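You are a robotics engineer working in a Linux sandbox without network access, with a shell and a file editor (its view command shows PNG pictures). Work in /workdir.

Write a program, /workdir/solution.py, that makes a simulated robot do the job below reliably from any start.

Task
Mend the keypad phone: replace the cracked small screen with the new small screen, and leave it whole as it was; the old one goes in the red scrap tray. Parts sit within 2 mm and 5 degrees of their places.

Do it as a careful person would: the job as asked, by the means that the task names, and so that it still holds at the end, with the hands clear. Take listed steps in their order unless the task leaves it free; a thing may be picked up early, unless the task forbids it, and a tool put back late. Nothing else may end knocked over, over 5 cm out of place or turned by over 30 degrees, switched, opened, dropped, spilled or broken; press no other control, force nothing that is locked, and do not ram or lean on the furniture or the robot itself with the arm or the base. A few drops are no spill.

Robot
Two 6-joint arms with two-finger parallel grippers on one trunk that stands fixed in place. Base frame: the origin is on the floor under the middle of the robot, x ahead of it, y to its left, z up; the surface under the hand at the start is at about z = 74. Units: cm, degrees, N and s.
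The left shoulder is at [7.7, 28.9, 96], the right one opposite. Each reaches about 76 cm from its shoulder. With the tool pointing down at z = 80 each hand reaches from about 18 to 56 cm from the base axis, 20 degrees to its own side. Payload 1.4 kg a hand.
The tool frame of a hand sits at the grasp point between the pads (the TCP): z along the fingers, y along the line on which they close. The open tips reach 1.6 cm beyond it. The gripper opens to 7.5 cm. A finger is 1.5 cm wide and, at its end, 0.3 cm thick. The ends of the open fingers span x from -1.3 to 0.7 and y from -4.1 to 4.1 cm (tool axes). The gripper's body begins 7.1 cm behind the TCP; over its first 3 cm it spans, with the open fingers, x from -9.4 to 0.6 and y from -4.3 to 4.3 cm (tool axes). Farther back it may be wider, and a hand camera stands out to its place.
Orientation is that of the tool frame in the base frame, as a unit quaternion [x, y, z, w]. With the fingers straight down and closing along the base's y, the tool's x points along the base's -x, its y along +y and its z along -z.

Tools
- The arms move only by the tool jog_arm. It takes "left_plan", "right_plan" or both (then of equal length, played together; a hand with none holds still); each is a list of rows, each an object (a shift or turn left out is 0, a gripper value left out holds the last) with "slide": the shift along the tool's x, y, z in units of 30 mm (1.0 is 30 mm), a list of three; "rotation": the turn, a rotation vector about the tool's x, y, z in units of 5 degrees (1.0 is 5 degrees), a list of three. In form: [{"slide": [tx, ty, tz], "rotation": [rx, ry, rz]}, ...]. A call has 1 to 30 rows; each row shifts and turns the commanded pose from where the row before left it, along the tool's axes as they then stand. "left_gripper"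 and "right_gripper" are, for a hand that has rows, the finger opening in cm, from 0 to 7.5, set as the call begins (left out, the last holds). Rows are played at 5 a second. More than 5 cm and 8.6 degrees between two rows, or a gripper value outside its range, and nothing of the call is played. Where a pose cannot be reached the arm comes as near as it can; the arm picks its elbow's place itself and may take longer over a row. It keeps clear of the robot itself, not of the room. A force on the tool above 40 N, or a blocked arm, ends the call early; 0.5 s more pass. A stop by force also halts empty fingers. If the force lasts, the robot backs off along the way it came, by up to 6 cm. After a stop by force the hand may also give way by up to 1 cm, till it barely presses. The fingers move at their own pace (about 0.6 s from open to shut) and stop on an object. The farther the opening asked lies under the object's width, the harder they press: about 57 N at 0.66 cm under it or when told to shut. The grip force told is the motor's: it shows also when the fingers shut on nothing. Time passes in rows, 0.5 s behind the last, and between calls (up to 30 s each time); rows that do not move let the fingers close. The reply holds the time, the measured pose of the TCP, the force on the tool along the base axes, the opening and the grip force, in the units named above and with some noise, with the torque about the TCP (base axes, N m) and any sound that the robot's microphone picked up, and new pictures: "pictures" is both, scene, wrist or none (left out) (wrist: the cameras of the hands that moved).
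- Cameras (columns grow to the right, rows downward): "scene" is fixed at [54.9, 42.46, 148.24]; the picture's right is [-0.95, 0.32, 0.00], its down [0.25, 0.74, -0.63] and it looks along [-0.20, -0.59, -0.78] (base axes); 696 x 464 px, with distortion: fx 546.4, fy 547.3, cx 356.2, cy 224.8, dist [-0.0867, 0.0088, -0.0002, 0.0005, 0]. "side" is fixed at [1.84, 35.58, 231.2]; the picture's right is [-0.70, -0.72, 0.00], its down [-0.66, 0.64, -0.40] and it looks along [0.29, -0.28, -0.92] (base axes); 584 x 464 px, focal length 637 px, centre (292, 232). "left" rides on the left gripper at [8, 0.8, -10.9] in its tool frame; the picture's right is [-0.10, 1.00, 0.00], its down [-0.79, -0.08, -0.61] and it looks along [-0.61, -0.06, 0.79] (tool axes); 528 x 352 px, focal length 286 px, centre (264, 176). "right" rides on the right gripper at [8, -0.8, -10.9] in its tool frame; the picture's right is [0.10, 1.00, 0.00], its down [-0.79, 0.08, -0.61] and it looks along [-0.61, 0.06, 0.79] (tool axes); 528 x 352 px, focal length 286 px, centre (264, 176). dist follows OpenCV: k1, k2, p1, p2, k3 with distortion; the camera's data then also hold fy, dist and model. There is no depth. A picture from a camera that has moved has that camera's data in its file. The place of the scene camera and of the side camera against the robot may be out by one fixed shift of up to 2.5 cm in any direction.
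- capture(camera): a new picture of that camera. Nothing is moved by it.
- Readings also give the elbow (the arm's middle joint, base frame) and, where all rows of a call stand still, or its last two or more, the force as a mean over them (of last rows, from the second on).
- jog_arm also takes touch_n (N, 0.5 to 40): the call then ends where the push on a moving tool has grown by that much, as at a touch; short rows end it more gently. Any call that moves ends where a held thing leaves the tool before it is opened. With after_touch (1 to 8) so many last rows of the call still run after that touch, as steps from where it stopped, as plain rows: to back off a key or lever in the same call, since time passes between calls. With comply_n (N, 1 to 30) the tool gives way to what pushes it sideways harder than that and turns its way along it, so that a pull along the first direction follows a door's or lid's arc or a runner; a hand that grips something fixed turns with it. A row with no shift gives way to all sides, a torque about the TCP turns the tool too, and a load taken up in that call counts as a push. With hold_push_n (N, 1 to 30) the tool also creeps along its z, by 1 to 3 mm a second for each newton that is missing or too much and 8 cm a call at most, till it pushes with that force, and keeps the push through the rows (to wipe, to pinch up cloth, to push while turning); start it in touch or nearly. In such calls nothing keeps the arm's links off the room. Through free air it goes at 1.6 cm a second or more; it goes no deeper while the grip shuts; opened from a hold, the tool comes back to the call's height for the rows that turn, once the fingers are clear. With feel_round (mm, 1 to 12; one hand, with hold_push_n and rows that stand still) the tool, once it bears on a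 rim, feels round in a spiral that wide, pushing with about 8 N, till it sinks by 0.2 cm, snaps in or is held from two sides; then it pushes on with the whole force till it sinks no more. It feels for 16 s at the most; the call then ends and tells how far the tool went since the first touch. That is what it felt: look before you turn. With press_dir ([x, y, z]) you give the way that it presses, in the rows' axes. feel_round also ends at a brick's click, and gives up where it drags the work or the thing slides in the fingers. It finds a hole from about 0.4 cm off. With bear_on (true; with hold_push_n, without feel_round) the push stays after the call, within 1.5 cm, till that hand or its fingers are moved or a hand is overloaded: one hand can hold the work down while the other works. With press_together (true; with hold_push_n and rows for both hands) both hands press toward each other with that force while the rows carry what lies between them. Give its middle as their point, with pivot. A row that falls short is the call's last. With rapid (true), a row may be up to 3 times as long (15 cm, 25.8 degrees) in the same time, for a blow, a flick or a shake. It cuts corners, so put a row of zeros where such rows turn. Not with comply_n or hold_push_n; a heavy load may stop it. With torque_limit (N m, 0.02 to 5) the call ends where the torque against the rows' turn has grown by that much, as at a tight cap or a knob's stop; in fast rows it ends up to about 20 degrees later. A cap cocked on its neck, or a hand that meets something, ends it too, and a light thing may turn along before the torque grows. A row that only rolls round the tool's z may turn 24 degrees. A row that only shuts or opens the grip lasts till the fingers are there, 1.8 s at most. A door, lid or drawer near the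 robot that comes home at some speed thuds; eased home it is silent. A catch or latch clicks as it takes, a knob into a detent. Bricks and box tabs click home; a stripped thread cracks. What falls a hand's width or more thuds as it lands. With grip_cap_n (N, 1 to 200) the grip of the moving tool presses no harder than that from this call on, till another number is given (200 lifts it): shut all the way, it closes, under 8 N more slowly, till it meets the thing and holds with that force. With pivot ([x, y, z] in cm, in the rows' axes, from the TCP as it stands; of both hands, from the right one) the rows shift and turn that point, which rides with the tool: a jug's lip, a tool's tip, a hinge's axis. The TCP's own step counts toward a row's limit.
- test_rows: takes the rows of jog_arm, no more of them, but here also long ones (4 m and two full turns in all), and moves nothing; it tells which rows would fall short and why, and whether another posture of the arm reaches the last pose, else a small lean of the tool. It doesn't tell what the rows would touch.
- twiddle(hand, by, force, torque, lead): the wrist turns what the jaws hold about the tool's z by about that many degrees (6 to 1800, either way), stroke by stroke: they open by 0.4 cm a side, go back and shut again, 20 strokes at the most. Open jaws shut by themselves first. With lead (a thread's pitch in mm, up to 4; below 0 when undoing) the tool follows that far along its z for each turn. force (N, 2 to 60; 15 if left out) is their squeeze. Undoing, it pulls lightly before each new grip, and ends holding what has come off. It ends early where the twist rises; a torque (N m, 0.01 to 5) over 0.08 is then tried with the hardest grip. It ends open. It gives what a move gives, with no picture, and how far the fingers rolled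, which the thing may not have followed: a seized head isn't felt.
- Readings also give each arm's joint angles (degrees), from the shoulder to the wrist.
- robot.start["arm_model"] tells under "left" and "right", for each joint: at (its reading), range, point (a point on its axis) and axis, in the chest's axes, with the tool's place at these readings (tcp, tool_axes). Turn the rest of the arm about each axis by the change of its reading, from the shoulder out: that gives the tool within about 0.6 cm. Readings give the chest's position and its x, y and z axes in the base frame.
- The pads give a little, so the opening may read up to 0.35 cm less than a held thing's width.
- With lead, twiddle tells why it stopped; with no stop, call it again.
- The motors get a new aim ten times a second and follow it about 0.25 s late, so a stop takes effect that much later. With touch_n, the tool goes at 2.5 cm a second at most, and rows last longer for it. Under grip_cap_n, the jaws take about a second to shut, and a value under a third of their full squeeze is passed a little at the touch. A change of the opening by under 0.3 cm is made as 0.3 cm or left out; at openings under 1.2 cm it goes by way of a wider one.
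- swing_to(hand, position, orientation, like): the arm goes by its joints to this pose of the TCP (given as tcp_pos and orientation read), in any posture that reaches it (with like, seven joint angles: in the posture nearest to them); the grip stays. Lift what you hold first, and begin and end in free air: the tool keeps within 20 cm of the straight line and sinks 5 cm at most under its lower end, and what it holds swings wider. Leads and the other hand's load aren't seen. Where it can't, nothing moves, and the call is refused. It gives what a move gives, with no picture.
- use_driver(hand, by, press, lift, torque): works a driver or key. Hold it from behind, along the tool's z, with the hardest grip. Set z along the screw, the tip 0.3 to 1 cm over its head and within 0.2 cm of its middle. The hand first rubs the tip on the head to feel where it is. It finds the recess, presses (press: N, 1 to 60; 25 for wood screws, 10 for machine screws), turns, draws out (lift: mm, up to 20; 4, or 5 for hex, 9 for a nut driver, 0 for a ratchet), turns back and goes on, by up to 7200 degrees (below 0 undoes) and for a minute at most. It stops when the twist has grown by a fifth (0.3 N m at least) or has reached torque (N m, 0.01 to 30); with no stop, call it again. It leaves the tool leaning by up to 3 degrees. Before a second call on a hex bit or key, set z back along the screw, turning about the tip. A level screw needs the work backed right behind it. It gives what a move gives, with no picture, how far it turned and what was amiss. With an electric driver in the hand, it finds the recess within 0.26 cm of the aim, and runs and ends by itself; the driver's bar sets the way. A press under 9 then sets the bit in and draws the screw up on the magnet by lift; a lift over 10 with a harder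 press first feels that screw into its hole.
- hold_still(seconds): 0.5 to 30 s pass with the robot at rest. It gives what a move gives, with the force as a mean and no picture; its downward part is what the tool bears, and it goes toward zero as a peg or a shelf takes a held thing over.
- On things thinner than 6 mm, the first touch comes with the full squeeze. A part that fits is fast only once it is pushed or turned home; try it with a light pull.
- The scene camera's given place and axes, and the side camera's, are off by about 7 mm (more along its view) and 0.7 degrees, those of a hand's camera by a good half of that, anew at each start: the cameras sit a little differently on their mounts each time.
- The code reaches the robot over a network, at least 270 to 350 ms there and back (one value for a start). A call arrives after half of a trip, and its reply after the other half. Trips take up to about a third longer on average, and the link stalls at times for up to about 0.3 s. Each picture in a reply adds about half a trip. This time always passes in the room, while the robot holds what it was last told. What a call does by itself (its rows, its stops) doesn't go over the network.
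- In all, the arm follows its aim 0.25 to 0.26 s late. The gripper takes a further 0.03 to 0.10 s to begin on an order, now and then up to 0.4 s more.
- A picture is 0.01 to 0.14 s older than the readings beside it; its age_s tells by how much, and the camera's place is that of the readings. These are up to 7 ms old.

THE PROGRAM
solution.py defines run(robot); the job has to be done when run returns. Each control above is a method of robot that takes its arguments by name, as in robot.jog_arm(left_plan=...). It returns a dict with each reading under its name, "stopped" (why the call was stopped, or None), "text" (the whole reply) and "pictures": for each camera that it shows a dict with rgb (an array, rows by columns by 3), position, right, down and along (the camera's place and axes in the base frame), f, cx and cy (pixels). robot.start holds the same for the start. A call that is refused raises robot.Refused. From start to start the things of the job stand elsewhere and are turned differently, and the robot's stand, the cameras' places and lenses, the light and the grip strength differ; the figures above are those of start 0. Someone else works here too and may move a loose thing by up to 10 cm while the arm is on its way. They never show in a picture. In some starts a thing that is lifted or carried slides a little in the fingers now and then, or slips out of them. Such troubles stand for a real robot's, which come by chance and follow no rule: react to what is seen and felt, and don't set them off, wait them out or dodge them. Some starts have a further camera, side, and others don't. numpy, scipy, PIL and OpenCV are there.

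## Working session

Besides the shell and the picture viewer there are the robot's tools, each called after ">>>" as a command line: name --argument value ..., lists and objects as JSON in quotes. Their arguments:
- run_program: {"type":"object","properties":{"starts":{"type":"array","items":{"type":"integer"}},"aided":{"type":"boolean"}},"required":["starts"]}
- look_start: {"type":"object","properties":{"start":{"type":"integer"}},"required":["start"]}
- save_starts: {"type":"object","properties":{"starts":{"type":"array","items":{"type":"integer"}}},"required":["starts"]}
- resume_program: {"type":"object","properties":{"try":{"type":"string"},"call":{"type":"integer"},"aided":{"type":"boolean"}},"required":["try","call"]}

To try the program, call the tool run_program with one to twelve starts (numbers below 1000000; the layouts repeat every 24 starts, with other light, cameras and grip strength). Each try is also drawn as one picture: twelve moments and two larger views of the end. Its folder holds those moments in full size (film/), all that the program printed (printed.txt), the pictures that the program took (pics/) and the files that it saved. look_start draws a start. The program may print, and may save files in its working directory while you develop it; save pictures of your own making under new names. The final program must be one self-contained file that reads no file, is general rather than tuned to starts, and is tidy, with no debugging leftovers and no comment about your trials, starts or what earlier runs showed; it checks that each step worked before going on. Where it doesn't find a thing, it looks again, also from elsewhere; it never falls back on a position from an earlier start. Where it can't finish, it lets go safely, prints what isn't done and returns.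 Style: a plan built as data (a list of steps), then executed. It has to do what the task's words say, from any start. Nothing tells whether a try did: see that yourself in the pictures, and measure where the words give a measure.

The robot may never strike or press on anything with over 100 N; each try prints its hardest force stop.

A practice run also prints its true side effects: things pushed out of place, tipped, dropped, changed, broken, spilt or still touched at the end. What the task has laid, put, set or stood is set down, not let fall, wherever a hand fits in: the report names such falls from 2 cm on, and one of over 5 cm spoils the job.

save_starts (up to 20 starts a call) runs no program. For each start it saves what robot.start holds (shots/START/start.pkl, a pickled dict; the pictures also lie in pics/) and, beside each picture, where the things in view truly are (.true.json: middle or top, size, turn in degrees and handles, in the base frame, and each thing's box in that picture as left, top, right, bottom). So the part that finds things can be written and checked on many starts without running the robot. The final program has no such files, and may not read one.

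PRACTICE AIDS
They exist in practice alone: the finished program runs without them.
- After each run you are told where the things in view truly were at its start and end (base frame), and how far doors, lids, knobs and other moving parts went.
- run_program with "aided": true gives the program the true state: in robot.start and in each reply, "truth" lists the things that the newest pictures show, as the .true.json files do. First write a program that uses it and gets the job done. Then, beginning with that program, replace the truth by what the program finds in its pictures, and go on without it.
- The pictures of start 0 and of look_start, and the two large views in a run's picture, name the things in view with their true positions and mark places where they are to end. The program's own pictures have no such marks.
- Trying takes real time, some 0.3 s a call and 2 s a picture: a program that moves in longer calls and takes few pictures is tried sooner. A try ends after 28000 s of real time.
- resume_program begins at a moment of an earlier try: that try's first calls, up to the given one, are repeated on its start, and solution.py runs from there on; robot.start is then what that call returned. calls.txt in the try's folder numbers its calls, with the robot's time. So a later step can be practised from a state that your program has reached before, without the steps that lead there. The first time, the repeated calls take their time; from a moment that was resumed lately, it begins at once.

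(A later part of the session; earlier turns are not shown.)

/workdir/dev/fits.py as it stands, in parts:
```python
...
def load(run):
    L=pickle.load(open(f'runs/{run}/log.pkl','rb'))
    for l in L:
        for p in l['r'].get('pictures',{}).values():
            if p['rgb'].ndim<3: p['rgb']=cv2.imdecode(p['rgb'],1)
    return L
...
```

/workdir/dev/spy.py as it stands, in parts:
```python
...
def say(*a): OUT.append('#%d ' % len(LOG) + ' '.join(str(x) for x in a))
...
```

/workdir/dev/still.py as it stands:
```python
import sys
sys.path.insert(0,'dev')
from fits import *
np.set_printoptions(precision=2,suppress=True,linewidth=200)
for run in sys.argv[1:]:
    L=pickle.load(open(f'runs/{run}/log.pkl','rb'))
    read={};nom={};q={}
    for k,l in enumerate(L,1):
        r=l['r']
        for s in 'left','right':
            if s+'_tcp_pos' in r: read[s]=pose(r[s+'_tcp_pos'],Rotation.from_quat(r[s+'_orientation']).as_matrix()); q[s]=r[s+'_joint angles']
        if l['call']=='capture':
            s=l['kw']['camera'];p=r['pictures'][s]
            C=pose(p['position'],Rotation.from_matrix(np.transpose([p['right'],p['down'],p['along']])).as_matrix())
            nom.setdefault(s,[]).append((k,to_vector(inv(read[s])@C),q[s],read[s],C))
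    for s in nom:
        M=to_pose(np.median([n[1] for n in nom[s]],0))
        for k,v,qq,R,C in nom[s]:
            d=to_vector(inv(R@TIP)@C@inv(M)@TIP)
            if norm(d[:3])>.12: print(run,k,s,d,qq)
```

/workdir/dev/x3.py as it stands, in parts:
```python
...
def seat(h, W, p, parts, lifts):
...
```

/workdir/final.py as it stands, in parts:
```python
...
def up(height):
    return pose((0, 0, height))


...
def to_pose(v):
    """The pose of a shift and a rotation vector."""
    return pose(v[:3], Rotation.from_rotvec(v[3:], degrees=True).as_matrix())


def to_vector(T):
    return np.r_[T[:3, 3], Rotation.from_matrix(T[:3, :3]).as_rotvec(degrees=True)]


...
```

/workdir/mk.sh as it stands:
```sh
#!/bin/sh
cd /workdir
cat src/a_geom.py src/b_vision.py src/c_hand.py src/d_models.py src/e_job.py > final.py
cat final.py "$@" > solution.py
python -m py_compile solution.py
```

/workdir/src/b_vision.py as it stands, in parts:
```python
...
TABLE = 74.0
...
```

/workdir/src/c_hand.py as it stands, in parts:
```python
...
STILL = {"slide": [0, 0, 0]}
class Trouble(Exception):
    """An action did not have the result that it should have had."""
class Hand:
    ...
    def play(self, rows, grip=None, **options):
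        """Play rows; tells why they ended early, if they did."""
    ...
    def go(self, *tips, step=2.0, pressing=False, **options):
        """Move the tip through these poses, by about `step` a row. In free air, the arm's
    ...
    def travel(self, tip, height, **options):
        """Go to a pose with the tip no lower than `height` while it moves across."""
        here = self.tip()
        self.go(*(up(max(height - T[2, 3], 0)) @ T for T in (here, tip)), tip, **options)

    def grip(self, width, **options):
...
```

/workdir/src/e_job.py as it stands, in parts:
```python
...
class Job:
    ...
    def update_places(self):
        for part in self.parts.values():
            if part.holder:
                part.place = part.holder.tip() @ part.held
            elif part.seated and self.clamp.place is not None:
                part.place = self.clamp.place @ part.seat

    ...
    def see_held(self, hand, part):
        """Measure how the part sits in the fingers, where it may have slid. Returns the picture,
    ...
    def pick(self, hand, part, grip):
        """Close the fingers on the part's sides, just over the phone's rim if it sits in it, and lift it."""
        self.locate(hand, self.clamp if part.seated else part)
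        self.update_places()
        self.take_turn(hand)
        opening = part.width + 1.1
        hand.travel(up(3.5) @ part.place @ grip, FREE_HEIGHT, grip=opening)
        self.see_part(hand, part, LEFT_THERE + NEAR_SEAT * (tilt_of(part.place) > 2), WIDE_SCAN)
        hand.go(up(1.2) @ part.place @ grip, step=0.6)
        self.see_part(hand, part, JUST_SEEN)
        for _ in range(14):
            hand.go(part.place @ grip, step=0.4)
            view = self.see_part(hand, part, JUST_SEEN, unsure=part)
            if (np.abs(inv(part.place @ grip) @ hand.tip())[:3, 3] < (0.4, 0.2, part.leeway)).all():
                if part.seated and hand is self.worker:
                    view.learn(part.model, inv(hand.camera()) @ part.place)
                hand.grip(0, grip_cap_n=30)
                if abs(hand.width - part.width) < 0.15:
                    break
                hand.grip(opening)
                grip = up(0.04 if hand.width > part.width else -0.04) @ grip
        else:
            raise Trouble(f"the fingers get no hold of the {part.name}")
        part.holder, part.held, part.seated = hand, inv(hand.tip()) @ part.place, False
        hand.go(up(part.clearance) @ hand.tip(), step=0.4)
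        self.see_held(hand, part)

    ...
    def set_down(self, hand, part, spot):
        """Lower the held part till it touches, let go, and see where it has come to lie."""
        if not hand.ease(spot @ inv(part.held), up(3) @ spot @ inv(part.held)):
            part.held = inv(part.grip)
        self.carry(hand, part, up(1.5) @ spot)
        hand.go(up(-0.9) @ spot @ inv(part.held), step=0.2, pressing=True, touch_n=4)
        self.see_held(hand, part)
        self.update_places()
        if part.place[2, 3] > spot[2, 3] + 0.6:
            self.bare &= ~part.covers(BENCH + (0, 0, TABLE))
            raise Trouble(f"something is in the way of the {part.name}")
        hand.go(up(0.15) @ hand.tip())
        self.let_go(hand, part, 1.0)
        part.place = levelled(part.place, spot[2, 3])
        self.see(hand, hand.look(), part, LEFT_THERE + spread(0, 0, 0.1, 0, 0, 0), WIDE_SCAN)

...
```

>>> run_program --starts '[7,9,11,14,16,17,18,19]' --aided true

```text
start 7: the program ran to its end; ended at 348 s after 219 calls; force stops 0; side effects: none; picture: runs/017_start7/film.png
truly, at the start (base frame, cm): new small screen middle [55.1, 19.1, 75.3], turned -103.0 degrees; steel carrier middle [51.0, 4.0, 76.9], turned -90.0 degrees; keypad middle [48.4, 4.0, 77.4], turned -90.0 degrees; keypad phone body middle [51.0, 4.0, 76.3], turned -90.0 degrees; blue phone cover middle [51.0, 4.0, 77.0], turned -90.0 degrees; cracked small screen middle [53.6, 4.0, 76.8], turned -90.0 degrees; red scrap tray top [50.2, -18.0, 74.4], turned -62.0 degrees; red scrap tray middle [50.2, -18.0, 74.5], turned -62.0 degrees; blue parts tray middle [55.1, 19.1, 74.5], turned -103.0 degrees; phone clamp middle [51.0, 4.0, 75.2], turned -90.0 degrees; keypad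 phone leaflet middle [74.9, 9.1, 87.3], turned -90.0 degrees
truly, at the end (base frame, cm): new small screen middle [53.6, 4.0, 76.8], turned -90.0 degrees; steel carrier middle [51.0, 4.0, 76.9], turned -90.0 degrees; keypad middle [48.4, 4.0, 77.4], turned -90.0 degrees; keypad phone body middle [51.0, 4.0, 76.3], turned -90.0 degrees; blue phone cover middle [51.0, 4.0, 77.0], turned -90.0 degrees; cracked small screen middle [50.1, -18.2, 74.6], turned -76.0 degrees; red scrap tray top [50.2, -18.0, 74.4], turned -62.0 degrees; red scrap tray middle [50.2, -18.0, 74.5], turned -62.0 degrees; blue parts tray middle [55.1, 19.1, 74.5], turned -103.0 degrees; phone clamp middle [51.0, 4.0, 75.2], turned -90.0 degrees
put the cracked screen in the scrap tray: the cracked screen is not where it was
The phone is mended.

start 9: the program ran to its end; ended at 301 s after 195 calls; force stops 0; side effects: none; picture: runs/017_start9/film.png
truly, at the start (base frame, cm): new small screen middle [49.4, 22.6, 75.3], turned -69.0 degrees; steel carrier middle [51.0, 4.0, 76.9], turned -90.0 degrees; keypad middle [48.4, 4.0, 77.4], turned -90.0 degrees; keypad phone body middle [51.0, 4.0, 76.3], turned -90.0 degrees; blue phone cover middle [51.0, 4.0, 77.0], turned -90.0 degrees; cracked small screen middle [53.6, 4.0, 76.8], turned -90.0 degrees; red scrap tray top [44.8, -17.0, 74.4], turned -57.0 degrees; blue parts tray middle [49.4, 22.6, 74.5], turned -69.0 degrees; red scrap tray middle [44.8, -17.0, 74.5], turned -57.0 degrees; phone clamp middle [51.0, 4.0, 75.2], turned -90.0 degrees
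truly, at the end (base frame, cm): new small screen middle [53.6, 4.0, 76.8], turned -90.0 degrees; steel carrier middle [51.0, 4.0, 76.9], turned -90.0 degrees; keypad middle [48.4, 4.0, 77.4], turned -90.0 degrees; keypad phone body middle [51.0, 4.0, 76.3], turned -90.0 degrees; blue phone cover middle [51.0, 4.0, 77.0], turned -90.0 degrees; cracked small screen middle [44.9, -17.2, 74.6], turned -71.0 degrees; red scrap tray top [44.8, -17.0, 74.4], turned -57.0 degrees; red scrap tray middle [44.8, -17.0, 74.5], turned -57.0 degrees; blue parts tray middle [49.4, 22.6, 74.5], turned -69.0 degrees; phone clamp middle [51.0, 4.0, 75.2], turned -90.0 degrees
The phone is mended.

start 11: the program ran to its end; ended at 335 s after 219 calls; force stops 0; side effects: none; picture: runs/017_start11/film.png
truly, at the start (base frame, cm): new small screen middle [56.6, 14.2, 75.3], turned -106.0 degrees; keypad middle [48.4, -6.0, 77.4], turned -90.0 degrees; keypad phone body middle [51.0, -6.0, 76.3], turned -90.0 degrees; blue phone cover middle [51.0, -6.0, 77.0], turned -90.0 degrees; cracked small screen middle [53.6, -6.0, 76.8], turned -90.0 degrees; red scrap tray top [45.7, -20.4, 74.4], turned -83.0 degrees; red scrap tray middle [45.7, -20.4, 74.5], turned -83.0 degrees; phone clamp middle [51.0, -6.0, 75.2], turned -90.0 degrees; blue parts tray middle [56.6, 14.2, 74.5], turned -106.0 degrees
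truly, at the end (base frame, cm): new small screen middle [53.6, -6.0, 76.8], turned -90.0 degrees; steel carrier middle [51.0, -6.0, 76.9], turned -90.0 degrees; keypad middle [48.4, -6.0, 77.4], turned -90.0 degrees; keypad phone body middle [51.0, -6.0, 76.3], turned -90.0 degrees; blue phone cover middle [51.0, -6.0, 77.0], turned -90.0 degrees; cracked small screen middle [45.8, -20.5, 74.6], turned -77.0 degrees; red scrap tray top [45.7, -20.4, 74.4], turned -83.0 degrees; red scrap tray middle [45.7, -20.4, 74.5], turned -83.0 degrees; phone clamp middle [51.0, -6.0, 75.2], turned -90.0 degrees; blue parts tray middle [56.6, 14.2, 74.5], turned -106.0 degrees
The phone is mended.

start 14: the program ran to its end; ended at 303 s after 192 calls; force stops 0; side effects: none; picture: runs/017_start14/film.png
truly, at the start (base frame, cm): new small screen middle [47.6, 28.7, 75.3], turned -79.0 degrees; steel carrier middle [51.0, 4.0, 76.9], turned -90.0 degrees; keypad middle [48.4, 4.0, 77.4], turned -90.0 degrees; keypad phone body middle [51.0, 4.0, 76.3], turned -90.0 degrees; blue phone cover middle [51.0, 4.0, 77.0], turned -90.0 degrees; cracked small screen middle [53.6, 4.0, 76.8], turned -90.0 degrees; red scrap tray top [52.4, -13.2, 74.4], turned -82.0 degrees; phone clamp middle [51.0, 4.0, 75.2], turned -90.0 degrees; blue parts tray middle [47.6, 28.7, 74.5], turned -79.0 degrees; red scrap tray middle [52.4, -13.2, 74.5], turned -82.0 degrees
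truly, at the end (base frame, cm): new small screen middle [53.6, 4.0, 76.8], turned -90.0 degrees; steel carrier middle [51.0, 4.0, 76.9], turned -90.0 degrees; keypad middle [48.4, 4.0, 77.4], turned -90.0 degrees; keypad phone body middle [51.0, 4.0, 76.3], turned -90.0 degrees; blue phone cover middle [51.0, 4.0, 77.0], turned -90.0 degrees; cracked small screen middle [52.5, -13.2, 74.6], turned -72.0 degrees; red scrap tray top [52.4, -13.2, 74.4], turned -82.0 degrees; blue parts tray middle [47.6, 28.7, 74.5], turned -79.0 degrees; red scrap tray middle [52.4, -13.2, 74.5], turned -82.0 degrees; phone clamp middle [51.0, 4.0, 75.2], turned -90.0 degrees
The phone is mended.

start 16: the program ran to its end; ended at 46 s after 37 calls; force stops 0; side effects: none; picture: runs/017_start16/film.png
truly, at the start (base frame, cm): new small screen middle [56.2, 22.8, 75.3], turned -76.0 degrees; steel carrier middle [51.0, 4.0, 76.9], turned -90.0 degrees; keypad middle [48.4, 4.0, 77.4], turned -90.0 degrees; keypad phone body middle [51.0, 4.0, 76.3], turned -90.0 degrees; blue phone cover middle [51.0, 4.0, 77.0], turned -90.0 degrees; cracked small screen middle [53.6, 4.0, 76.8], turned -90.0 degrees; red scrap tray top [48.7, -14.0, 74.4], turned -79.0 degrees; red scrap tray middle [48.7, -14.0, 74.5], turned -79.0 degrees; phone clamp middle [51.0, 4.0, 75.2], turned -90.0 degrees; blue parts tray middle [56.2, 22.8, 74.5], turned -76.0 degrees
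truly, at the end (base frame, cm): new small screen middle [56.2, 22.8, 75.3], turned -76.0 degrees; steel carrier middle [51.0, 4.0, 76.9], turned -90.0 degrees; keypad middle [48.4, 4.0, 77.4], turned -90.0 degrees; keypad phone body middle [51.0, 4.0, 76.3], turned -90.0 degrees; blue phone cover middle [51.0, 4.0, 77.0], turned -90.0 degrees; cracked small screen middle [53.6, 4.0, 76.8], turned -90.0 degrees; red scrap tray top [48.7, -14.0, 74.4], turned -79.0 degrees; red scrap tray middle [48.7, -14.0, 74.5], turned -79.0 degrees; phone clamp middle [51.0, 4.0, 75.2], turned -90.0 degrees; blue parts tray middle [56.2, 22.8, 74.5], turned -76.0 degrees
find the phone, the scrap tray and the new screen: the left hand cannot reach there
find the phone, the scrap tray and the new screen: the left hand cannot reach there
find the phone, the scrap tray and the new screen: the left hand cannot reach there
find the phone, the scrap tray and the new screen: the left hand cannot reach there
find the phone, the scrap tray and the new screen: the left hand cannot reach there
find the phone, the scrap tray and the new screen: the left hand cannot reach there
find the phone, the scrap tray and the new screen: the left hand cannot reach there
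find the phone, the scrap tray and the new screen: the left hand cannot reach there
Not done: find the phone, the scrap tray and the new screen; take the cover off; take the carrier off with the keypad on it; put the cracked screen in the scrap tray; fit the new screen; put the carrier and the keypad back; put the cover back; press the cover home

start 17: the program ran to its end; ended at 290 s after 181 calls; force stops 0; side effects: none; picture: runs/017_start17/film.png
truly, at the start (base frame, cm): new small screen middle [46.9, 26.3, 75.3], turned -124.0 degrees; steel carrier middle [51.0, 9.0, 76.9], turned -90.0 degrees; keypad middle [48.4, 9.0, 77.4], turned -90.0 degrees; keypad phone body middle [51.0, 9.0, 76.3], turned -90.0 degrees; blue phone cover middle [51.0, 9.0, 77.0], turned -90.0 degrees; cracked small screen middle [53.6, 9.0, 76.8], turned -90.0 degrees; red scrap tray top [46.9, -6.9, 74.4], turned -67.0 degrees; blue parts tray middle [46.9, 26.3, 74.5], turned -124.0 degrees; red scrap tray middle [46.9, -6.9, 74.5], turned -67.0 degrees; phone clamp middle [51.0, 9.0, 75.2], turned -90.0 degrees
truly, at the end (base frame, cm): new small screen middle [53.6, 9.0, 76.8], turned -90.0 degrees; steel carrier middle [51.0, 9.0, 76.9], turned -90.0 degrees; keypad middle [48.4, 9.0, 77.4], turned -90.0 degrees; keypad phone body middle [51.0, 9.0, 76.3], turned -90.0 degrees; blue phone cover middle [51.0, 9.0, 77.0], turned -90.0 degrees; cracked small screen middle [47.0, -7.1, 74.6], turned -135.0 degrees; red scrap tray top [46.9, -6.9, 74.4], turned -67.0 degrees; blue parts tray middle [46.9, 26.3, 74.5], turned -124.0 degrees; red scrap tray middle [46.9, -6.9, 74.5], turned -67.0 degrees; phone clamp middle [51.0, 9.0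, 75.2], turned -90.0 degrees
The phone is mended.

start 18: the program ran to its end; ended at 306 s after 190 calls; force stops 0; side effects: none; picture: runs/017_start18/film.png
truly, at the start (base frame, cm): new small screen middle [47.8, 19.2, 75.3], turned -91.0 degrees; steel carrier middle [51.0, -6.0, 76.9], turned -90.0 degrees; keypad middle [48.4, -6.0, 77.4], turned -90.0 degrees; keypad phone body middle [51.0, -6.0, 76.3], turned -90.0 degrees; blue phone cover middle [51.0, -6.0, 77.0], turned -90.0 degrees; cracked small screen middle [53.6, -6.0, 76.8], turned -90.0 degrees; red scrap tray top [46.3, -24.1, 74.4], turned -92.0 degrees; blue parts tray middle [47.8, 19.2, 74.5], turned -91.0 degrees; red scrap tray middle [46.3, -24.1, 74.5], turned -92.0 degrees; phone clamp middle [51.0, -6.0, 75.2], turned -90.0 degrees
truly, at the end (base frame, cm): new small screen middle [53.6, -6.0, 76.8], turned -90.0 degrees; steel carrier middle [51.0, -6.0, 76.9], turned -90.0 degrees; keypad middle [48.4, -6.0, 77.4], turned -90.0 degrees; keypad phone body middle [51.0, -6.0, 76.3], turned -90.0 degrees; blue phone cover middle [51.0, -6.0, 77.0], turned -90.0 degrees; cracked small screen middle [46.5, -24.2, 74.6], turned -82.0 degrees; red scrap tray top [46.3, -24.1, 74.4], turned -92.0 degrees; red scrap tray middle [46.3, -24.1, 74.5], turned -92.0 degrees; blue parts tray middle [47.8, 19.2, 74.5], turned -91.0 degrees; phone clamp middle [51.0, -6.0, 75.2], turned -90.0 degrees
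The phone is mended.

start 19: the program ran to its end; ended at 443 s after 290 calls; force stops 0; side effects: none; picture: runs/017_start19/film.png
truly, at the start (base frame, cm): new small screen middle [44.9, 39.1, 75.3], turned -118.0 degrees; steel carrier middle [51.0, 14.0, 76.9], turned -90.0 degrees; keypad middle [48.4, 14.0, 77.4], turned -90.0 degrees; keypad phone body middle [51.0, 14.0, 76.3], turned -90.0 degrees; blue phone cover middle [51.0, 14.0, 77.0], turned -90.0 degrees; cracked small screen middle [53.6, 14.0, 76.8], turned -90.0 degrees; red scrap tray top [54.5, -3.9, 74.4], turned -82.0 degrees; blue parts tray middle [44.9, 39.1, 74.5], turned -118.0 degrees; phone clamp middle [51.0, 14.0, 75.2], turned -90.0 degrees; red scrap tray middle [54.5, -3.9, 74.5], turned -82.0 degrees; keypad phone leaflet middle [78.1, 21.2, 87.3], turned -88.0 degrees
truly, at the end (base frame, cm): new small screen middle [53.6, 14.0, 76.8], turned -90.0 degrees; steel carrier middle [51.0, 14.0, 76.9], turned -90.0 degrees; keypad middle [48.4, 14.0, 77.4], turned -90.0 degrees; keypad phone body middle [51.0, 14.0, 76.3], turned -90.0 degrees; blue phone cover middle [51.0, 14.0, 77.0], turned -90.0 degrees; cracked small screen middle [54.5, -4.2, 74.6], turned -65.0 degrees; red scrap tray top [54.5, -3.9, 74.4], turned -82.0 degrees; blue parts tray middle [44.9, 39.1, 74.5], turned -118.0 degrees; phone clamp middle [51.0, 14.0, 75.2], turned -90.0 degrees; red scrap tray middle [54.5, -3.9, 74.5], turned -82.0 degrees
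put the cracked screen in the scrap tray: the fingers get no hold of the cracked screen
put the cracked screen in the scrap tray: something is in the way of the cracked screen
put the cracked screen in the scrap tray: something is in the way of the cracked screen
put the cracked screen in the scrap tray: something is in the way of the cracked screen
The phone is mended.
```

```bash
cd /workdir; head -14 runs/017_start16/trace.txt | cut -c1-200; echo; grep -n -B6 -A8 -m1 TROUBLE runs/017_start7/trace.txt | cut -c1-200; echo; awk '/== scrap|== pick left cracked/{f=1} f' runs/017_start19/trace.txt | head -90 | cut -c1-200
```

```text
#0 calibrate left 0.91
#0 calibrate right 0.93
#0 == find phone left
#1 !!TROUBLE the left hand cannot reach there
#2 spot left phone [51.75  4.   74.    0.  ]
#2 !!TROUBLE the left hand cannot reach there
#3 spot left phone [51.75  4.   74.    0.  ]
#3 see phone 0.91  at [51.72  4.02 74.   -0.    0.    1.2 ] 
#3 == find new screen left
#3 !!TROUBLE the left hand cannot reach there
#4 spot left new screen [ 45.5    5.25  77.5  -18.  ]
#4 !!TROUBLE the left hand cannot reach there
#5 spot left new screen [ 45.5    5.25  77.5  -18.  ]
#5 see new screen 0.24 tip [-17.61   4.11  22.8   -3.75  22.67  17.42] at [ 45.5    5.25  77.5    0.     0.   -18.  ] true [56.2, 22.8, 75.3] 14.0 0

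63-#84 == find cracked screen right
64-#87 spot right cracked screen [35.5 -1.  74.   6. ]
65-#89 spot right cracked screen [35.  -2.  75.2  6. ]
66-#89 see cracked screen 0.97 tip [-1.33 -1.16  6.67 -0.12  0.28 39.92] at [35.41 -1.41 74.32  0.45 -0.27  4.72] true [35.2, -1.4, 74.3] 4.0 0
67-#89 see cracked screen 0.97 tip [-1.32 -1.17  6.61  0.12 -0.01 39.87] at [35.39 -1.45 74.29  0.    0.    4.74] true [35.2, -1.4, 74.3] 4.0 0
68-#91 see cracked screen 0.05 tip [ 0.06  0.13  3.7  -0.    0.2   0.23] at [35.39 -1.45 74.29  0.    0.    4.74] true [29.6, -4.0, 74.2] 6.0 0
69:#91 !!TROUBLE the cracked screen is not where it was
70-#91 == find cracked screen right
71-#93 spot right cracked screen None
72-#95 spot right cracked screen [28.75 -4.5  74.    6.  ]
73-#97 spot right cracked screen [29.   -4.25 74.    6.  ]
74-#97 see cracked screen 0.98 tip [-1.31 -1.43  6.64 -0.3   0.53 40.74] at [28.84 -4.44 74.15  0.4  -0.24  6.97] true [28.6, -4.4, 74.3] 6.0 0
75-#97 see cracked screen 0.98 tip [-1.31 -1.44  6.59 -0.1   0.24 40.66] at [28.81 -4.49 74.15  0.    0.    7.04] true [28.6, -4.4, 74.3] 6.0 0
76-#99 free [ 36.25 -12.25]
77-#99 == pick right cracked screen 

#67 == pick left cracked screen 
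#69 see phone 0.98  at [51.8  13.71 73.99  0.   -0.01  0.52] tip/cracked screen [-0.14 -0.32  3.73] 
#71 see phone 0.94  tip/cracked screen [-0.17 -0.19  1.3 ] 
#73 see phone 0.80  tip/cracked screen [-0.04 -0.22  0.11] 
#75 see phone 0.80  tip/cracked screen [-0.04 -0.22  0.12] 
#77 see phone 0.80  tip/cracked screen [-0.04 -0.22  0.11] 
#79 see phone 0.80  tip/cracked screen [-0.04 -0.22  0.1 ] 
#81 see phone 0.80  tip/cracked screen [-0.03 -0.22  0.1 ] 
#83 see phone 0.86  tip/cracked screen [-0.02 -0.22  0.11] 
#85 see phone 0.80  tip/cracked screen [-0.03 -0.21  0.11] 
#87 see phone 0.77  tip/cracked screen [-0.03 -0.21  0.1 ] 
#89 see phone 0.80  tip/cracked screen [-0.04 -0.21  0.11] 
#91 see phone 0.83  tip/cracked screen [-0.02 -0.21  0.1 ] 
#93 see phone 0.80  tip/cracked screen [-0.04 -0.2   0.11] 
#95 see phone 0.80  tip/cracked screen [-0.04 -0.21  0.11] 
#97 see phone 0.80  tip/cracked screen [-0.04 -0.21  0.09] 
#99 see phone 0.80  tip/cracked screen [-0.04 -0.2   0.09] 
#99 !!TROUBLE the fingers get no hold of the cracked screen
#101 free [36.  -0.5]
#101 == pick left cracked screen 
#103 see phone 0.98  at [51.83 13.63 73.98 -0.01 -0.02  0.34] tip/cracked screen [-0.15 -0.04  3.43] 
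#105 see phone 0.97  tip/cracked screen [-0.13 -0.05  1.3 ] 
#107 see phone 0.80  tip/cracked screen [-0.09 -0.08  0.12] 
#108 grip 3.08 25.8
#110 held cracked screen 1.00  [ 0.01 -0.02 -0.04 -0.2  -0.51 -0.04] w 3.08 true [53.5, 14.1, 77.5] 0.0 0
#110 == set_down left cracked screen 
#112 held cracked screen 0.99  [ 0.02 -0.03 -0.06 -0.19 -0.52 -0.04] w 3.08 true [35.4, -0.1, 75.6] 0.0 0
#113    TEXT ['stopped in row 9 (left hand): the force on the tool changed by as much as was asked; the c'] [0.4, -0.5, 1.2]
#114 held cracked screen 1.00  [ 0.03 -0.03 -0.07 -0.2  -0.48 -0.04] w 3.08 true [35.4, -0.1, 74.3] 0.0 0
#118 see cracked screen 1.00 tip [-0.13  0.07  3.63  0.47  0.42  0.2 ] at [36.08 -0.6  73.99 -0.   -0.01 -0.28] true [35.4, -0.1, 74.3] 0.0 0
#118 == pick right cracked screen 
#118 == find cracked screen right
#121 spot right cracked screen [36.  0. 74.  6.]
#123 spot right cracked screen [36.25 -0.25 74.    6.  ]
#123 see cracked screen 0.94 tip [-1.34 -1.31  6.68  0.42  0.8  42.19] at [36.14 -0.32 74.06 -0.38 -0.8   3.39] true [35.4, -0.1, 74.3] 0.0 0
#123 see cracked screen 0.95 tip [-1.42 -1.27  6.68 -0.15  0.34 41.84] at [36.12 -0.32 73.99 -0.   -0.    3.62] true [35.4, -0.1, 74.3] 0.0 0
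#125 see cracked screen 0.99 tip [-0.1   0.57  3.7   0.43 -0.3   0.48] at [36.1  -0.51 73.99 -0.   -0.    3.54] true [35.4, -0.1, 74.3] 0.0 0
#127 see cracked screen 0.98 tip [-0.09  0.1   1.16  0.04 -0.11  0.27] at [36.1  -0.51 73.99 -0.    0.    3.54] true [35.4, -0.1, 74.3] 0.0 0
#129 see cracked screen 0.99 tip [ 0.06  0.13  0.09  0.31 -0.29  0.17] at [36.1  -0.51 73.99 -0.    0.    3.54] true [35.4, -0.1, 74.3] 0.0 0
#130 grip 3.08 30.8
#132 held cracked screen 1.00  [-0.16 -0.01  0.01 -0.21  0.3  -0.04] w 3.08 true [35.5, -0.1, 74.9] 0.0 0
#134 held cracked screen 0.90  [-0.17 -0.    0.01 -0.21  0.33 -0.03] w 3.08 true [54.4, -3.9, 77.7] 25.0 1
#134 see scrap tray 1.00  at [55.35 -3.96 74.    0.01  0.01 12.07] true [54.5, -3.9, 74.5] 8.0 0
#134 == set_down right cracked screen 
#136 held cracked screen 1.00  [-0.18 -0.    0.02 -0.2   0.49 -0.04] w 3.08 true [54.5, -4.0, 76.3] 25.0 1
#137    TEXT ['stopped in row 4 (right hand): the force on the tool changed by as much as was asked; the '] [1.4, 0.9, -0.8]
#138 held cracked screen 0.95  [-0.19 -0.    0.03 -0.19  0.5  -0.04] w 3.08 true [54.3, -4.1, 75.8] 25.0 1
#138 !!TROUBLE something is in the way of the cracked screen
#139 free [36.25 -7.75]
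#139 == set_down right cracked screen 
#141 held cracked screen 1.00  [-0.19 -0.01  0.03 -0.19  0.34 -0.03] w 3.08 true [35.7, -7.4, 75.9] -4.0 1
#142    TEXT ['stopped in row 10 (right hand): the force on the tool changed by as much as was asked; the'] [1.1, 1.6, 1.6]
#143 held cracked screen 1.00  [-0.19 -0.01  0.03 -0.18  0.47 -0.02] w 3.08 true [35.8, -7.2, 74.3] -4.0 1
#147 see cracked screen 1.00 tip [ 0.31  0.11  3.7   0.44 -0.57 -0.01] at [36.47 -7.57 73.99  0.   -0.    0.43] true [35.7, -7.3, 74.3] -4.0 0
#147 == pick right cracked screen 
#149 see cracked screen 1.00 tip [ 0.08  0.09  3.64 -0.08 -0.13 -0.02] at [36.52 -7.63 73.99  0.   -0.    0.24] true [35.7, -7.3, 74.3] -4.0 0
#151 see cracked screen 0.98 tip [-0.02  0.01  1.37 -0.15 -0.15  0.14] at [36.52 -7.63 73.99 -0.    0.    0.24] true [35.7, -7.3, 74.3] -4.0 0
#153 see cracked screen 1.00 tip [-0.08 -0.03  0.06 -0.15  0.02 -0.23] at [36.53 -7.62 73.99 -0.    0.    0.23] true [35.7, -7.3, 74.3] -4.0 0
#154 grip 3.08 30.9
#156 held cracked screen 1.00  [0.04 0.   0.07 0.16 0.1  0.2 ] w 3.08 true [35.8, -7.3, 75.1] -4.0 0
#158 held cracked screen 1.00  [0.04 0.   0.08 0.18 0.13 0.16] w 3.08 true [54.4, -4.1, 77.7] 24.0 1
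#158 see scrap tray 1.00  at [55.26 -3.97 74.    0.01  0.01 12.15] true [54.5, -3.9, 74.5] 8.0 0
#158 == set_down right cracked screen 
#160 held cracked screen 1.00  [0.03 0.   0.08 0.19 0.2  0.12] w 3.08 true [54.4, -4.0, 76.1] 25.0 1
#161    TEXT ['stopped in row 3 (right hand): the force on the tool changed by as much as was asked; the '] [-3.4, -0.6, -0.5]
#162 held cracked screen 1.00  [0.03 0.   0.08 0.2  0.18 0.09] w 3.08 true [54.4, -4.1, 75.9] 25.0 1
#162 !!TROUBLE something is in the way of the cracked screen
#163 free [36.25 -7.75]
#163 == set_down right cracked screen 
#165 held cracked screen 1.00  [0.02 0.   0.09 0.2  0.12 0.07] w 3.08 true [35.8, -7.3, 76.0] -4.0 0
#166    TEXT ['stopped in row 10 (right hand): the force on the tool changed by as much as was asked; the'] [-1.5, -0.1, 1.1]
#167 held cracked screen 1.00  [0.02 0.   0.09 0.2  0.23 0.06] w 3.08 true [35.7, -7.3, 74.3] -4.0 0
#171 see cracked screen 0.98 tip [-0.04  0.11  3.37  0.37 -0.12 -0.24] at [36.4  -7.72 74.    0.    0.    0.11] true [35.7, -7.3, 74.3] -4.0 0
#171 == pick right cracked screen 
#173 see cracked screen 1.00 tip [-0.05  0.05  3.85 -0.16 -0.25  0.  ] at [36.46 -7.81 74.   -0.    0.   -0.11] true [35.7, -7.3, 74.3] -4.0 0
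#175 see cracked screen 0.98 tip [ 0.02  0.08  1.4  -0.21 -0.38  0.2 ] at [36.46 -7.81 74.   -0.    0.   -0.12] true [35.7, -7.3, 74.3] -4.0 0
#177 see cracked screen 0.97 tip [ 0.06  0.01  0.11 -0.16  0.01 -0.02] at [36.46 -7.81 74.   -0.    0.   -0.12] true [35.7, -7.3, 74.3] -4.0 0
#178 grip 3.08 30.7
#180 held cracked screen 1.00  [ 0.02  0.01 -0.07  0.12 -0.19  0.08] w 3.08 true [35.6, -7.5, 75.1] -5.0 0
#182 held cracked screen 0.97  [ 0.01  0.01 -0.06  0.1  -0.12  0.05] w 3.08 true [54.2, -3.9, 77.7] 24.0 1
#182 see scrap tray 1.00  at [55.19 -3.94 74.    0.01  0.   12.4 ] true [54.5, -3.9, 74.5] 8.0 0
#182 == set_down right cracked screen 
#184 held cracked screen 1.00  [-0.    0.01 -0.05  0.1  -0.09  0.02] w 3.08 true [54.4, -4.0, 76.0] 24.0 1
#185    TEXT ['stopped in row 5 (right hand): the force on the tool changed by as much as was asked; the '] [0.3, -0.1, -0.7]
#186 held cracked screen 1.00  [-0.01  0.01 -0.05  0.09 -0.01 -0.  ] w 3.08 true [54.4, -4.0, 75.7] 25.0 1
#186 !!TROUBLE something is in the way of the cracked screen
#187 free [36.25 -7.75]
#187 == set_down right cracked screen 
#189 held cracked screen 1.00  [-0.01  0.01 -0.05  0.08 -0.16 -0.02] w 3.08 true [36.0, -7.3, 76.0] -4.0 0
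#190    TEXT ['stopped in row 11 (right hand): the force on the tool changed by as much as was asked; the'] [-0.7, 0.1, 1.0]
```

```bash
cd /workdir; python - <<'EOF'
import pickle,numpy as np
for s in range(24):
    st=pickle.load(open(f'shots/{s}/start.pkl','rb'))
    print(s,st['left_tcp_pos'],st['left_joint angles'],st['right_tcp_pos'],st['right_joint angles'])
print(st['arm_model']['left']['range'])
EOF
```

```text
0 [31.4, 11.59, 99.23] [31.8, 17.3, 0.0, 81.7, 80.9, 90.2, 31.7] [32.58, -22.35, 98.74] [13.8, 10.1, 0.0, 91.9, 77.8, 89.8, 13.6]
1 [28.42, 17.5, 101.41] [24.9, 5.6, 0.0, 90.9, 83.5, 89.7, 24.8] [26.43, -6.98, 101.78] [42.8, 15.1, 0.0, 78.8, 85.9, 89.8, 42.7]
2 [25.95, 8.79, 101.46] [41.1, 11.6, 0.0, 83.8, 84.5, 90.1, 41.1] [29.05, -16.49, 102.48] [26.1, 8.0, 0.0, 85.8, 86.0, 89.8, 26.0]
3 [25.99, 8.67, 101.57] [41.3, 11.9, 0.0, 83.2, 84.8, 90.2, 41.2] [35.18, -24.37, 96.05] [9.4, 14.9, 0.0, 92.1, 72.8, 89.8, 9.3]
4 [33.4, 21.22, 98.83] [15.7, 12.8, 0.0, 88.5, 78.8, 90.4, 15.6] [26.8, -5.46, 98.26] [44.2, 17.4, 0.0, 83.9, 78.6, 89.9, 44.1]
5 [30.69, 13.11, 98.54] [30.0, 14.0, 0.0, 87.6, 78.3, 89.8, 29.9] [25.96, -8.39, 101.64] [41.4, 12.0, 0.0, 83.0, 84.7, 89.7, 41.3]
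6 [37.2, 25.48, 96.05] [7.3, 19.0, 0.0, 86.7, 74.1, 90.1, 7.2] [27.13, -3.09, 98.64] [46.4, 21.8, 0.0, 77.0, 80.8, 89.7, 46.3]
7 [34.38, 19.09, 96.06] [18.3, 16.6, 0.0, 90.0, 73.8, 89.7, 18.1] [30.97, -12.49, 96.09] [30.7, 15.3, 0.0, 91.6, 73.0, 89.7, 30.7]
8 [31.46, 11.19, 96.06] [32.1, 17.7, 0.0, 88.5, 73.6, 89.8, 31.9] [36.63, -24.66, 96.06] [8.6, 18.3, 0.0, 87.8, 74.0, 89.8, 8.6]
9 [30.53, 13.5, 100.23] [29.6, 13.5, 0.0, 84.4, 82.0, 89.8, 29.5] [26.18, -7.7, 100.49] [42.1, 13.2, 0.0, 84.1, 82.4, 89.8, 42.0]
10 [31.68, 23.69, 98.68] [12.0, 7.6, 0.0, 94.9, 77.4, 90.1, 11.9] [32.18, -8.94, 96.04] [34.6, 22.1, 0.0, 82.5, 75.4, 90.2, 34.4]
11 [30.96, 12.68, 95.84] [30.4, 15.1, 0.0, 92.3, 72.5, 89.7, 30.3] [34.85, -18.65, 96.02] [18.8, 17.2, 0.0, 89.1, 73.4, 89.8, 18.6]
12 [29.84, 25.85, 98.63] [8.3, 2.9, 0.0, 100.2, 76.9, 89.8, 8.2] [26.57, -6.24, 98.26] [43.6, 15.9, 0.0, 85.7, 78.3, 90.0, 43.4]
13 [25.33, 10.12, 101.28] [39.8, 8.5, 0.0, 87.9, 83.4, 89.7, 39.7] [30.47, -13.63, 98.46] [29.4, 13.0, 0.0, 89.1, 77.8, 89.7, 29.3]
14 [30.16, 14.11, 96.04] [29.0, 12.4, 0.0, 95.3, 72.7, 89.9, 29.0] [26.64, -5.87, 96.04] [43.9, 16.7, 0.0, 89.8, 73.5, 89.8, 43.7]
15 [32.25, 22.99, 96.03] [13.1, 9.2, 0.0, 99.0, 71.5, 90.5, 13.0] [27.3, -2.37, 98.37] [47.2, 23.6, 0.0, 75.0, 81.3, 90.2, 47.1]
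16 [29.86, 14.92, 102.51] [28.0, 11.4, 0.0, 81.7, 86.8, 89.8, 27.8] [31.16, -12.12, 96.06] [31.0, 15.8, 0.0, 90.9, 73.0, 89.7, 31.0]
17 [33.84, 20.37, 96.02] [16.6, 14.1, 0.0, 93.2, 72.6, 89.9, 16.5] [27.12, -3.15, 96.06] [46.2, 21.5, 0.0, 83.3, 74.8, 89.6, 46.1]
18 [31.51, 11.26, 96.04] [32.0, 17.5, 0.0, 88.8, 73.3, 89.8, 31.9] [30.09, -14.43, 100.33] [28.5, 11.6, 0.0, 86.5, 81.8, 89.7, 28.4]
19 [35.16, 27.17, 96.02] [4.7, 14.2, 0.0, 93.0, 72.7, 89.7, 4.6] [27.21, -2.51, 96.06] [47.1, 23.2, 0.0, 81.0, 75.9, 90.2, 46.9]
20 [25.54, 9.77, 100.46] [40.3, 9.3, 0.0, 88.9, 81.8, 90.2, 40.1] [35.88, -22.0, 96.06] [13.1, 18.0, 0.0, 88.2, 74.2, 89.8, 13.0]
21 [30.19, 14.24, 99.16] [28.8, 11.8, 0.0, 88.8, 79.2, 89.7, 28.6] [31.41, -11.08, 96.09] [32.3, 18.1, 0.0, 87.9, 74.2, 89.8, 32.2]
22 [31.02, 12.28, 96.04] [31.0, 15.7, 0.0, 91.2, 73.1, 89.8, 30.8] [35.03, -18.16, 96.02] [19.4, 18.2, 0.0, 87.8, 73.9, 89.8, 19.2]
23 [28.74, 16.95, 98.43] [25.6, 6.3, 0.0, 96.9, 76.8, 89.8, 25.4] [30.71, -13.1, 98.68] [30.0, 14.0, 0.0, 87.3, 78.5, 89.8, 29.9]
[[-148.0, 173.0], [-88.0, 118.0], [0.0, 0.0], [2.0, 175.0], [-88.0, 88.0], [2.0, 178.0], [-118.0, 118.0]]
```

```bash
cd /workdir; cat > dev/elbow.py <<'EOF'
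import sys,pickle,glob,numpy as np
for p in sys.argv[1:]:
  for r in sorted(glob.glob('runs/'+p)):
    L=pickle.load(open(r+'/log.pkl','rb'));out=[]
    for k,l in enumerate(L,1):
        for s in 'left','right':
            if s+'_plan' in l['kw']: out.append((l['r'][s+'_joint angles'][3],k,s,l['r'][s+'_tcp_pos']))
    if out: print(r[5:],min(out),[np.round(L[-1]['st'][s]['errors'][:6],1).tolist() for s in (min(out)[2],)])
EOF
python dev/elbow.py '016_*' '017_*' '015_*'; python dev/still.py 017_start7 017_start9 017_start14 017_start19 | head
```

```text
016_start10 (59.1, 11, 'right', [46.1, 3.86, 87.79]) [[-0.4, -0.2, -0.2, -2.2, 0.3, -0.9]]
016_start11 (60.5, 4, 'left', [46.09, -3.4, 88.15]) [[-0.6, -0.0, 1.5, 5.1, -1.0, 0.8]]
016_start12 (47.6, 13, 'right', [44.36, 8.1, 88.17]) [[0.4, -0.5, 1.1, -0.1, 0.8, 0.1]]
016_start13 (64.3, 61, 'right', [53.23, -4.99, 82.89]) [[0.3, 0.3, 0.2, 2.8, -2.1, 0.4]]
016_start23 (52.3, 129, 'left', [53.29, 3.77, 81.81]) [[-0.4, -0.1, 0.6, -1.2, -1.5, 0.3]]
016_start7 (31.5, 106, 'left', [53.61, 4.46, 81.26]) [[3.0, 2.2, -4.0, -2.2, -0.6, 4.2]]
016_start8 (55.4, 59, 'right', [53.35, -6.07, 81.72]) [[1.6, 0.4, -0.5, -1.9, -1.1, 1.5]]
016_start9 (43.0, 77, 'right', [52.74, 0.9, 82.31]) [[0.4, 0.2, 0.0, 1.4, 0.8, -0.5]]
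017_start11 (59.6, 4, 'left', [46.23, -3.46, 88.24]) [[-0.2, -0.6, 2.2, 4.9, -1.0, 0.6]]
017_start14 (48.2, 70, 'left', [53.39, 4.38, 81.72]) [[-0.5, 0.2, -0.3, -2.7, -0.9, -0.9]]
017_start16 (128.8, 1, 'right', [27.81, -28.06, 95.63]) [[0.0, 0.0, 0.0, 0.0, 0.0, 0.0]]
017_start17 (43.3, 17, 'right', [46.1, 7.32, 88.13]) [[0.4, 0.3, 0.0, 3.1, 1.3, -0.7]]
017_start18 (58.7, 4, 'left', [46.5, -3.31, 87.96]) [[0.2, 0.0, 1.5, 2.9, 1.6, -1.0]]
017_start19 (46.2, 213, 'right', [54.72, -4.71, 79.52]) [[1.7, -0.0, -0.5, -2.0, -0.7, 1.6]]
017_start7 (39.1, 66, 'left', [53.71, 4.46, 81.77]) [[2.3, 0.0, 0.1, -4.3, -1.1, 2.8]]
017_start9 (60.9, 132, 'left', [53.24, 2.84, 82.3]) [[1.2, 0.1, 1.2, 2.3, 0.3, 0.5]]
015_start2 (58.4, 4, 'left', [46.34, -1.25, 87.81]) [[-0.2, 0.3, 0.0, -0.4, -1.5, 0.4]]
015_start23 (21.6, 219, 'left', [53.56, 3.81, 78.88]) [[-0.3, 0.1, 0.7, -1.5, -1.6, 0.3]]
015_start3 (54.8, 4, 'left', [47.01, -1.65, 87.96]) [[-0.3, 0.6, -0.7, 0.5, -1.2, -0.2]]
015_start4 (53.4, 17, 'right', [44.73, 4.61, 87.86]) [[-0.0, -0.5, 1.5, 0.3, -1.6, 2.8]]
015_start5 (43.8, 66, 'left', [53.37, 4.08, 82.06]) [[0.1, 0.1, 0.5, -1.1, 1.3, 0.1]]
015_start6 (54.7, 17, 'right', [42.3, 6.65, 87.88]) [[-1.7, 0.6, -0.4, 4.8, 1.1, -3.2]]
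017_start7 55 left [ 0.05 -0.05  0.12 -0.09 -0.15 -0.04] [31.5, 58.2, 0.0, 60.2, 46.2, 102.6, 24.9]
017_start7 67 left [-0.09  0.1  -0.18  0.14  0.25 -0.04] [30.0, 66.2, 0.0, 39.1, 58.8, 101.9, 23.1]
017_start7 129 right [-0.01 -0.01 -0.15 -0.03  0.04 -0.03] [14.8, 42.8, 0.0, 94.4, 21.8, 90.1, 0.3]
017_start9 118 left [-0.06 -0.02  0.17 -0.03 -0.37 -0.06] [11.9, 36.6, 0.0, 104.4, 15.7, 101.7, 30.3]
017_start14 40 left [ 0.05  0.04 -0.11 -0.05 -0.02  0.09] [32.1, 24.3, 0.0, 126.8, 12.1, 102.8, 31.0]
017_start19 71 left [-0.    0.   -0.15 -0.03  0.15  0.03] [20.0, 47.1, 0.0, 80.7, 29.2, 97.5, 18.3]
```

```bash
cd /workdir; cat > dev/ed.py <<'EOF'
V,H,M,J='src/b_vision.py','src/c_hand.py','src/d_models.py','src/e_job.py'
def sub(path, a, b):
    s=open(path).read()
    assert s.count(a)==1, (path, a, s.count(a))
    open(path,'w').write(s.replace(a,b))
def between(path,a,b,new):
    s=open(path).read();i=s.index(a);j=s.index(b,i)
    open(path,'w').write(s[:i]+new+s[j:])
EOF
python - <<'EOF'
exec(open('dev/ed.py').read())
sub(H,'''        here = self.tip()
        self.go(*(up(max(height - T[2, 3], 0)) @ T for T in (here, tip)), tip, **options)
''','''        self.go(*(up(height - T[2, 3]) @ T for T in (self.tip(), tip) if T[2, 3] < height), tip, **options)
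''')
sub(J,'hand.go(part.place @ grip, step=0.4)','hand.go(up(0.4) @ part.place @ grip, part.place @ grip, step=0.4)')
sub(J,'(0.4, 0.2, part.leeway)','(0.4, 0.25, part.leeway)')
sub(J,'''        hand.go(up(-0.9) @ spot @ inv(part.held), step=0.2, pressing=True, touch_n=4)
        self.see_held(hand, part)
        self.update_places()
        if part.place[2, 3] > spot[2, 3] + 0.6:
''','''        for touch in 4, 6, 9:  # the joints' friction may be mistaken for a light touch
            hand.go(up(-0.9) @ spot @ inv(part.held), step=0.2, pressing=True, touch_n=touch)
            self.see_held(hand, part)
            self.update_places()
            if part.place[2, 3] < spot[2, 3] + 0.5:
                break
        else:
''')
EOF
cat > dev/drop.py <<'EOF'
# dev only: lets parts fall on the way, to exercise the recovery
RNG = []
plain_carry = Job.carry
DROPPED = {}
def carry(j, hand, part, goal):
    if not RNG: RNG.append(np.random.default_rng(zlib.crc32(hand.robot.start['pictures']['left']['rgb'].tobytes())))
    if RNG[0].random() < DROP_CHANCE and DROPPED.get(part.name, 0) < 1:
        DROPPED[part.name] = 1
        tip, here = goal @ inv(part.held), hand.tip()
        f = RNG[0].random()
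        mid = here @ to_pose(f * to_vector(inv(here) @ tip))
        mid[2, 3] = max(TABLE + part.seat[2, 3] + part.clearance + (tip - goal)[2, 3], here[2, 3] if f < .1 else 0)
        hand.travel(mid, mid[2, 3])
        hand.play([STILL] * 2, grip=part.width + 0.5)
        hand.play([STILL] * 5, grip=0)
        say('INJECTED DROP', part.name, '%.2f' % f, hand.width)
        print('injected drop', part.name, '%.2f' % f)
        raise Trouble('dropped')
    return plain_carry(j, hand, part, goal)
Job.carry = carry
DROP_CHANCE = 0.4
EOF
./mk.sh dev/spy.py dev/drop.py
```

```text
(no output)
```

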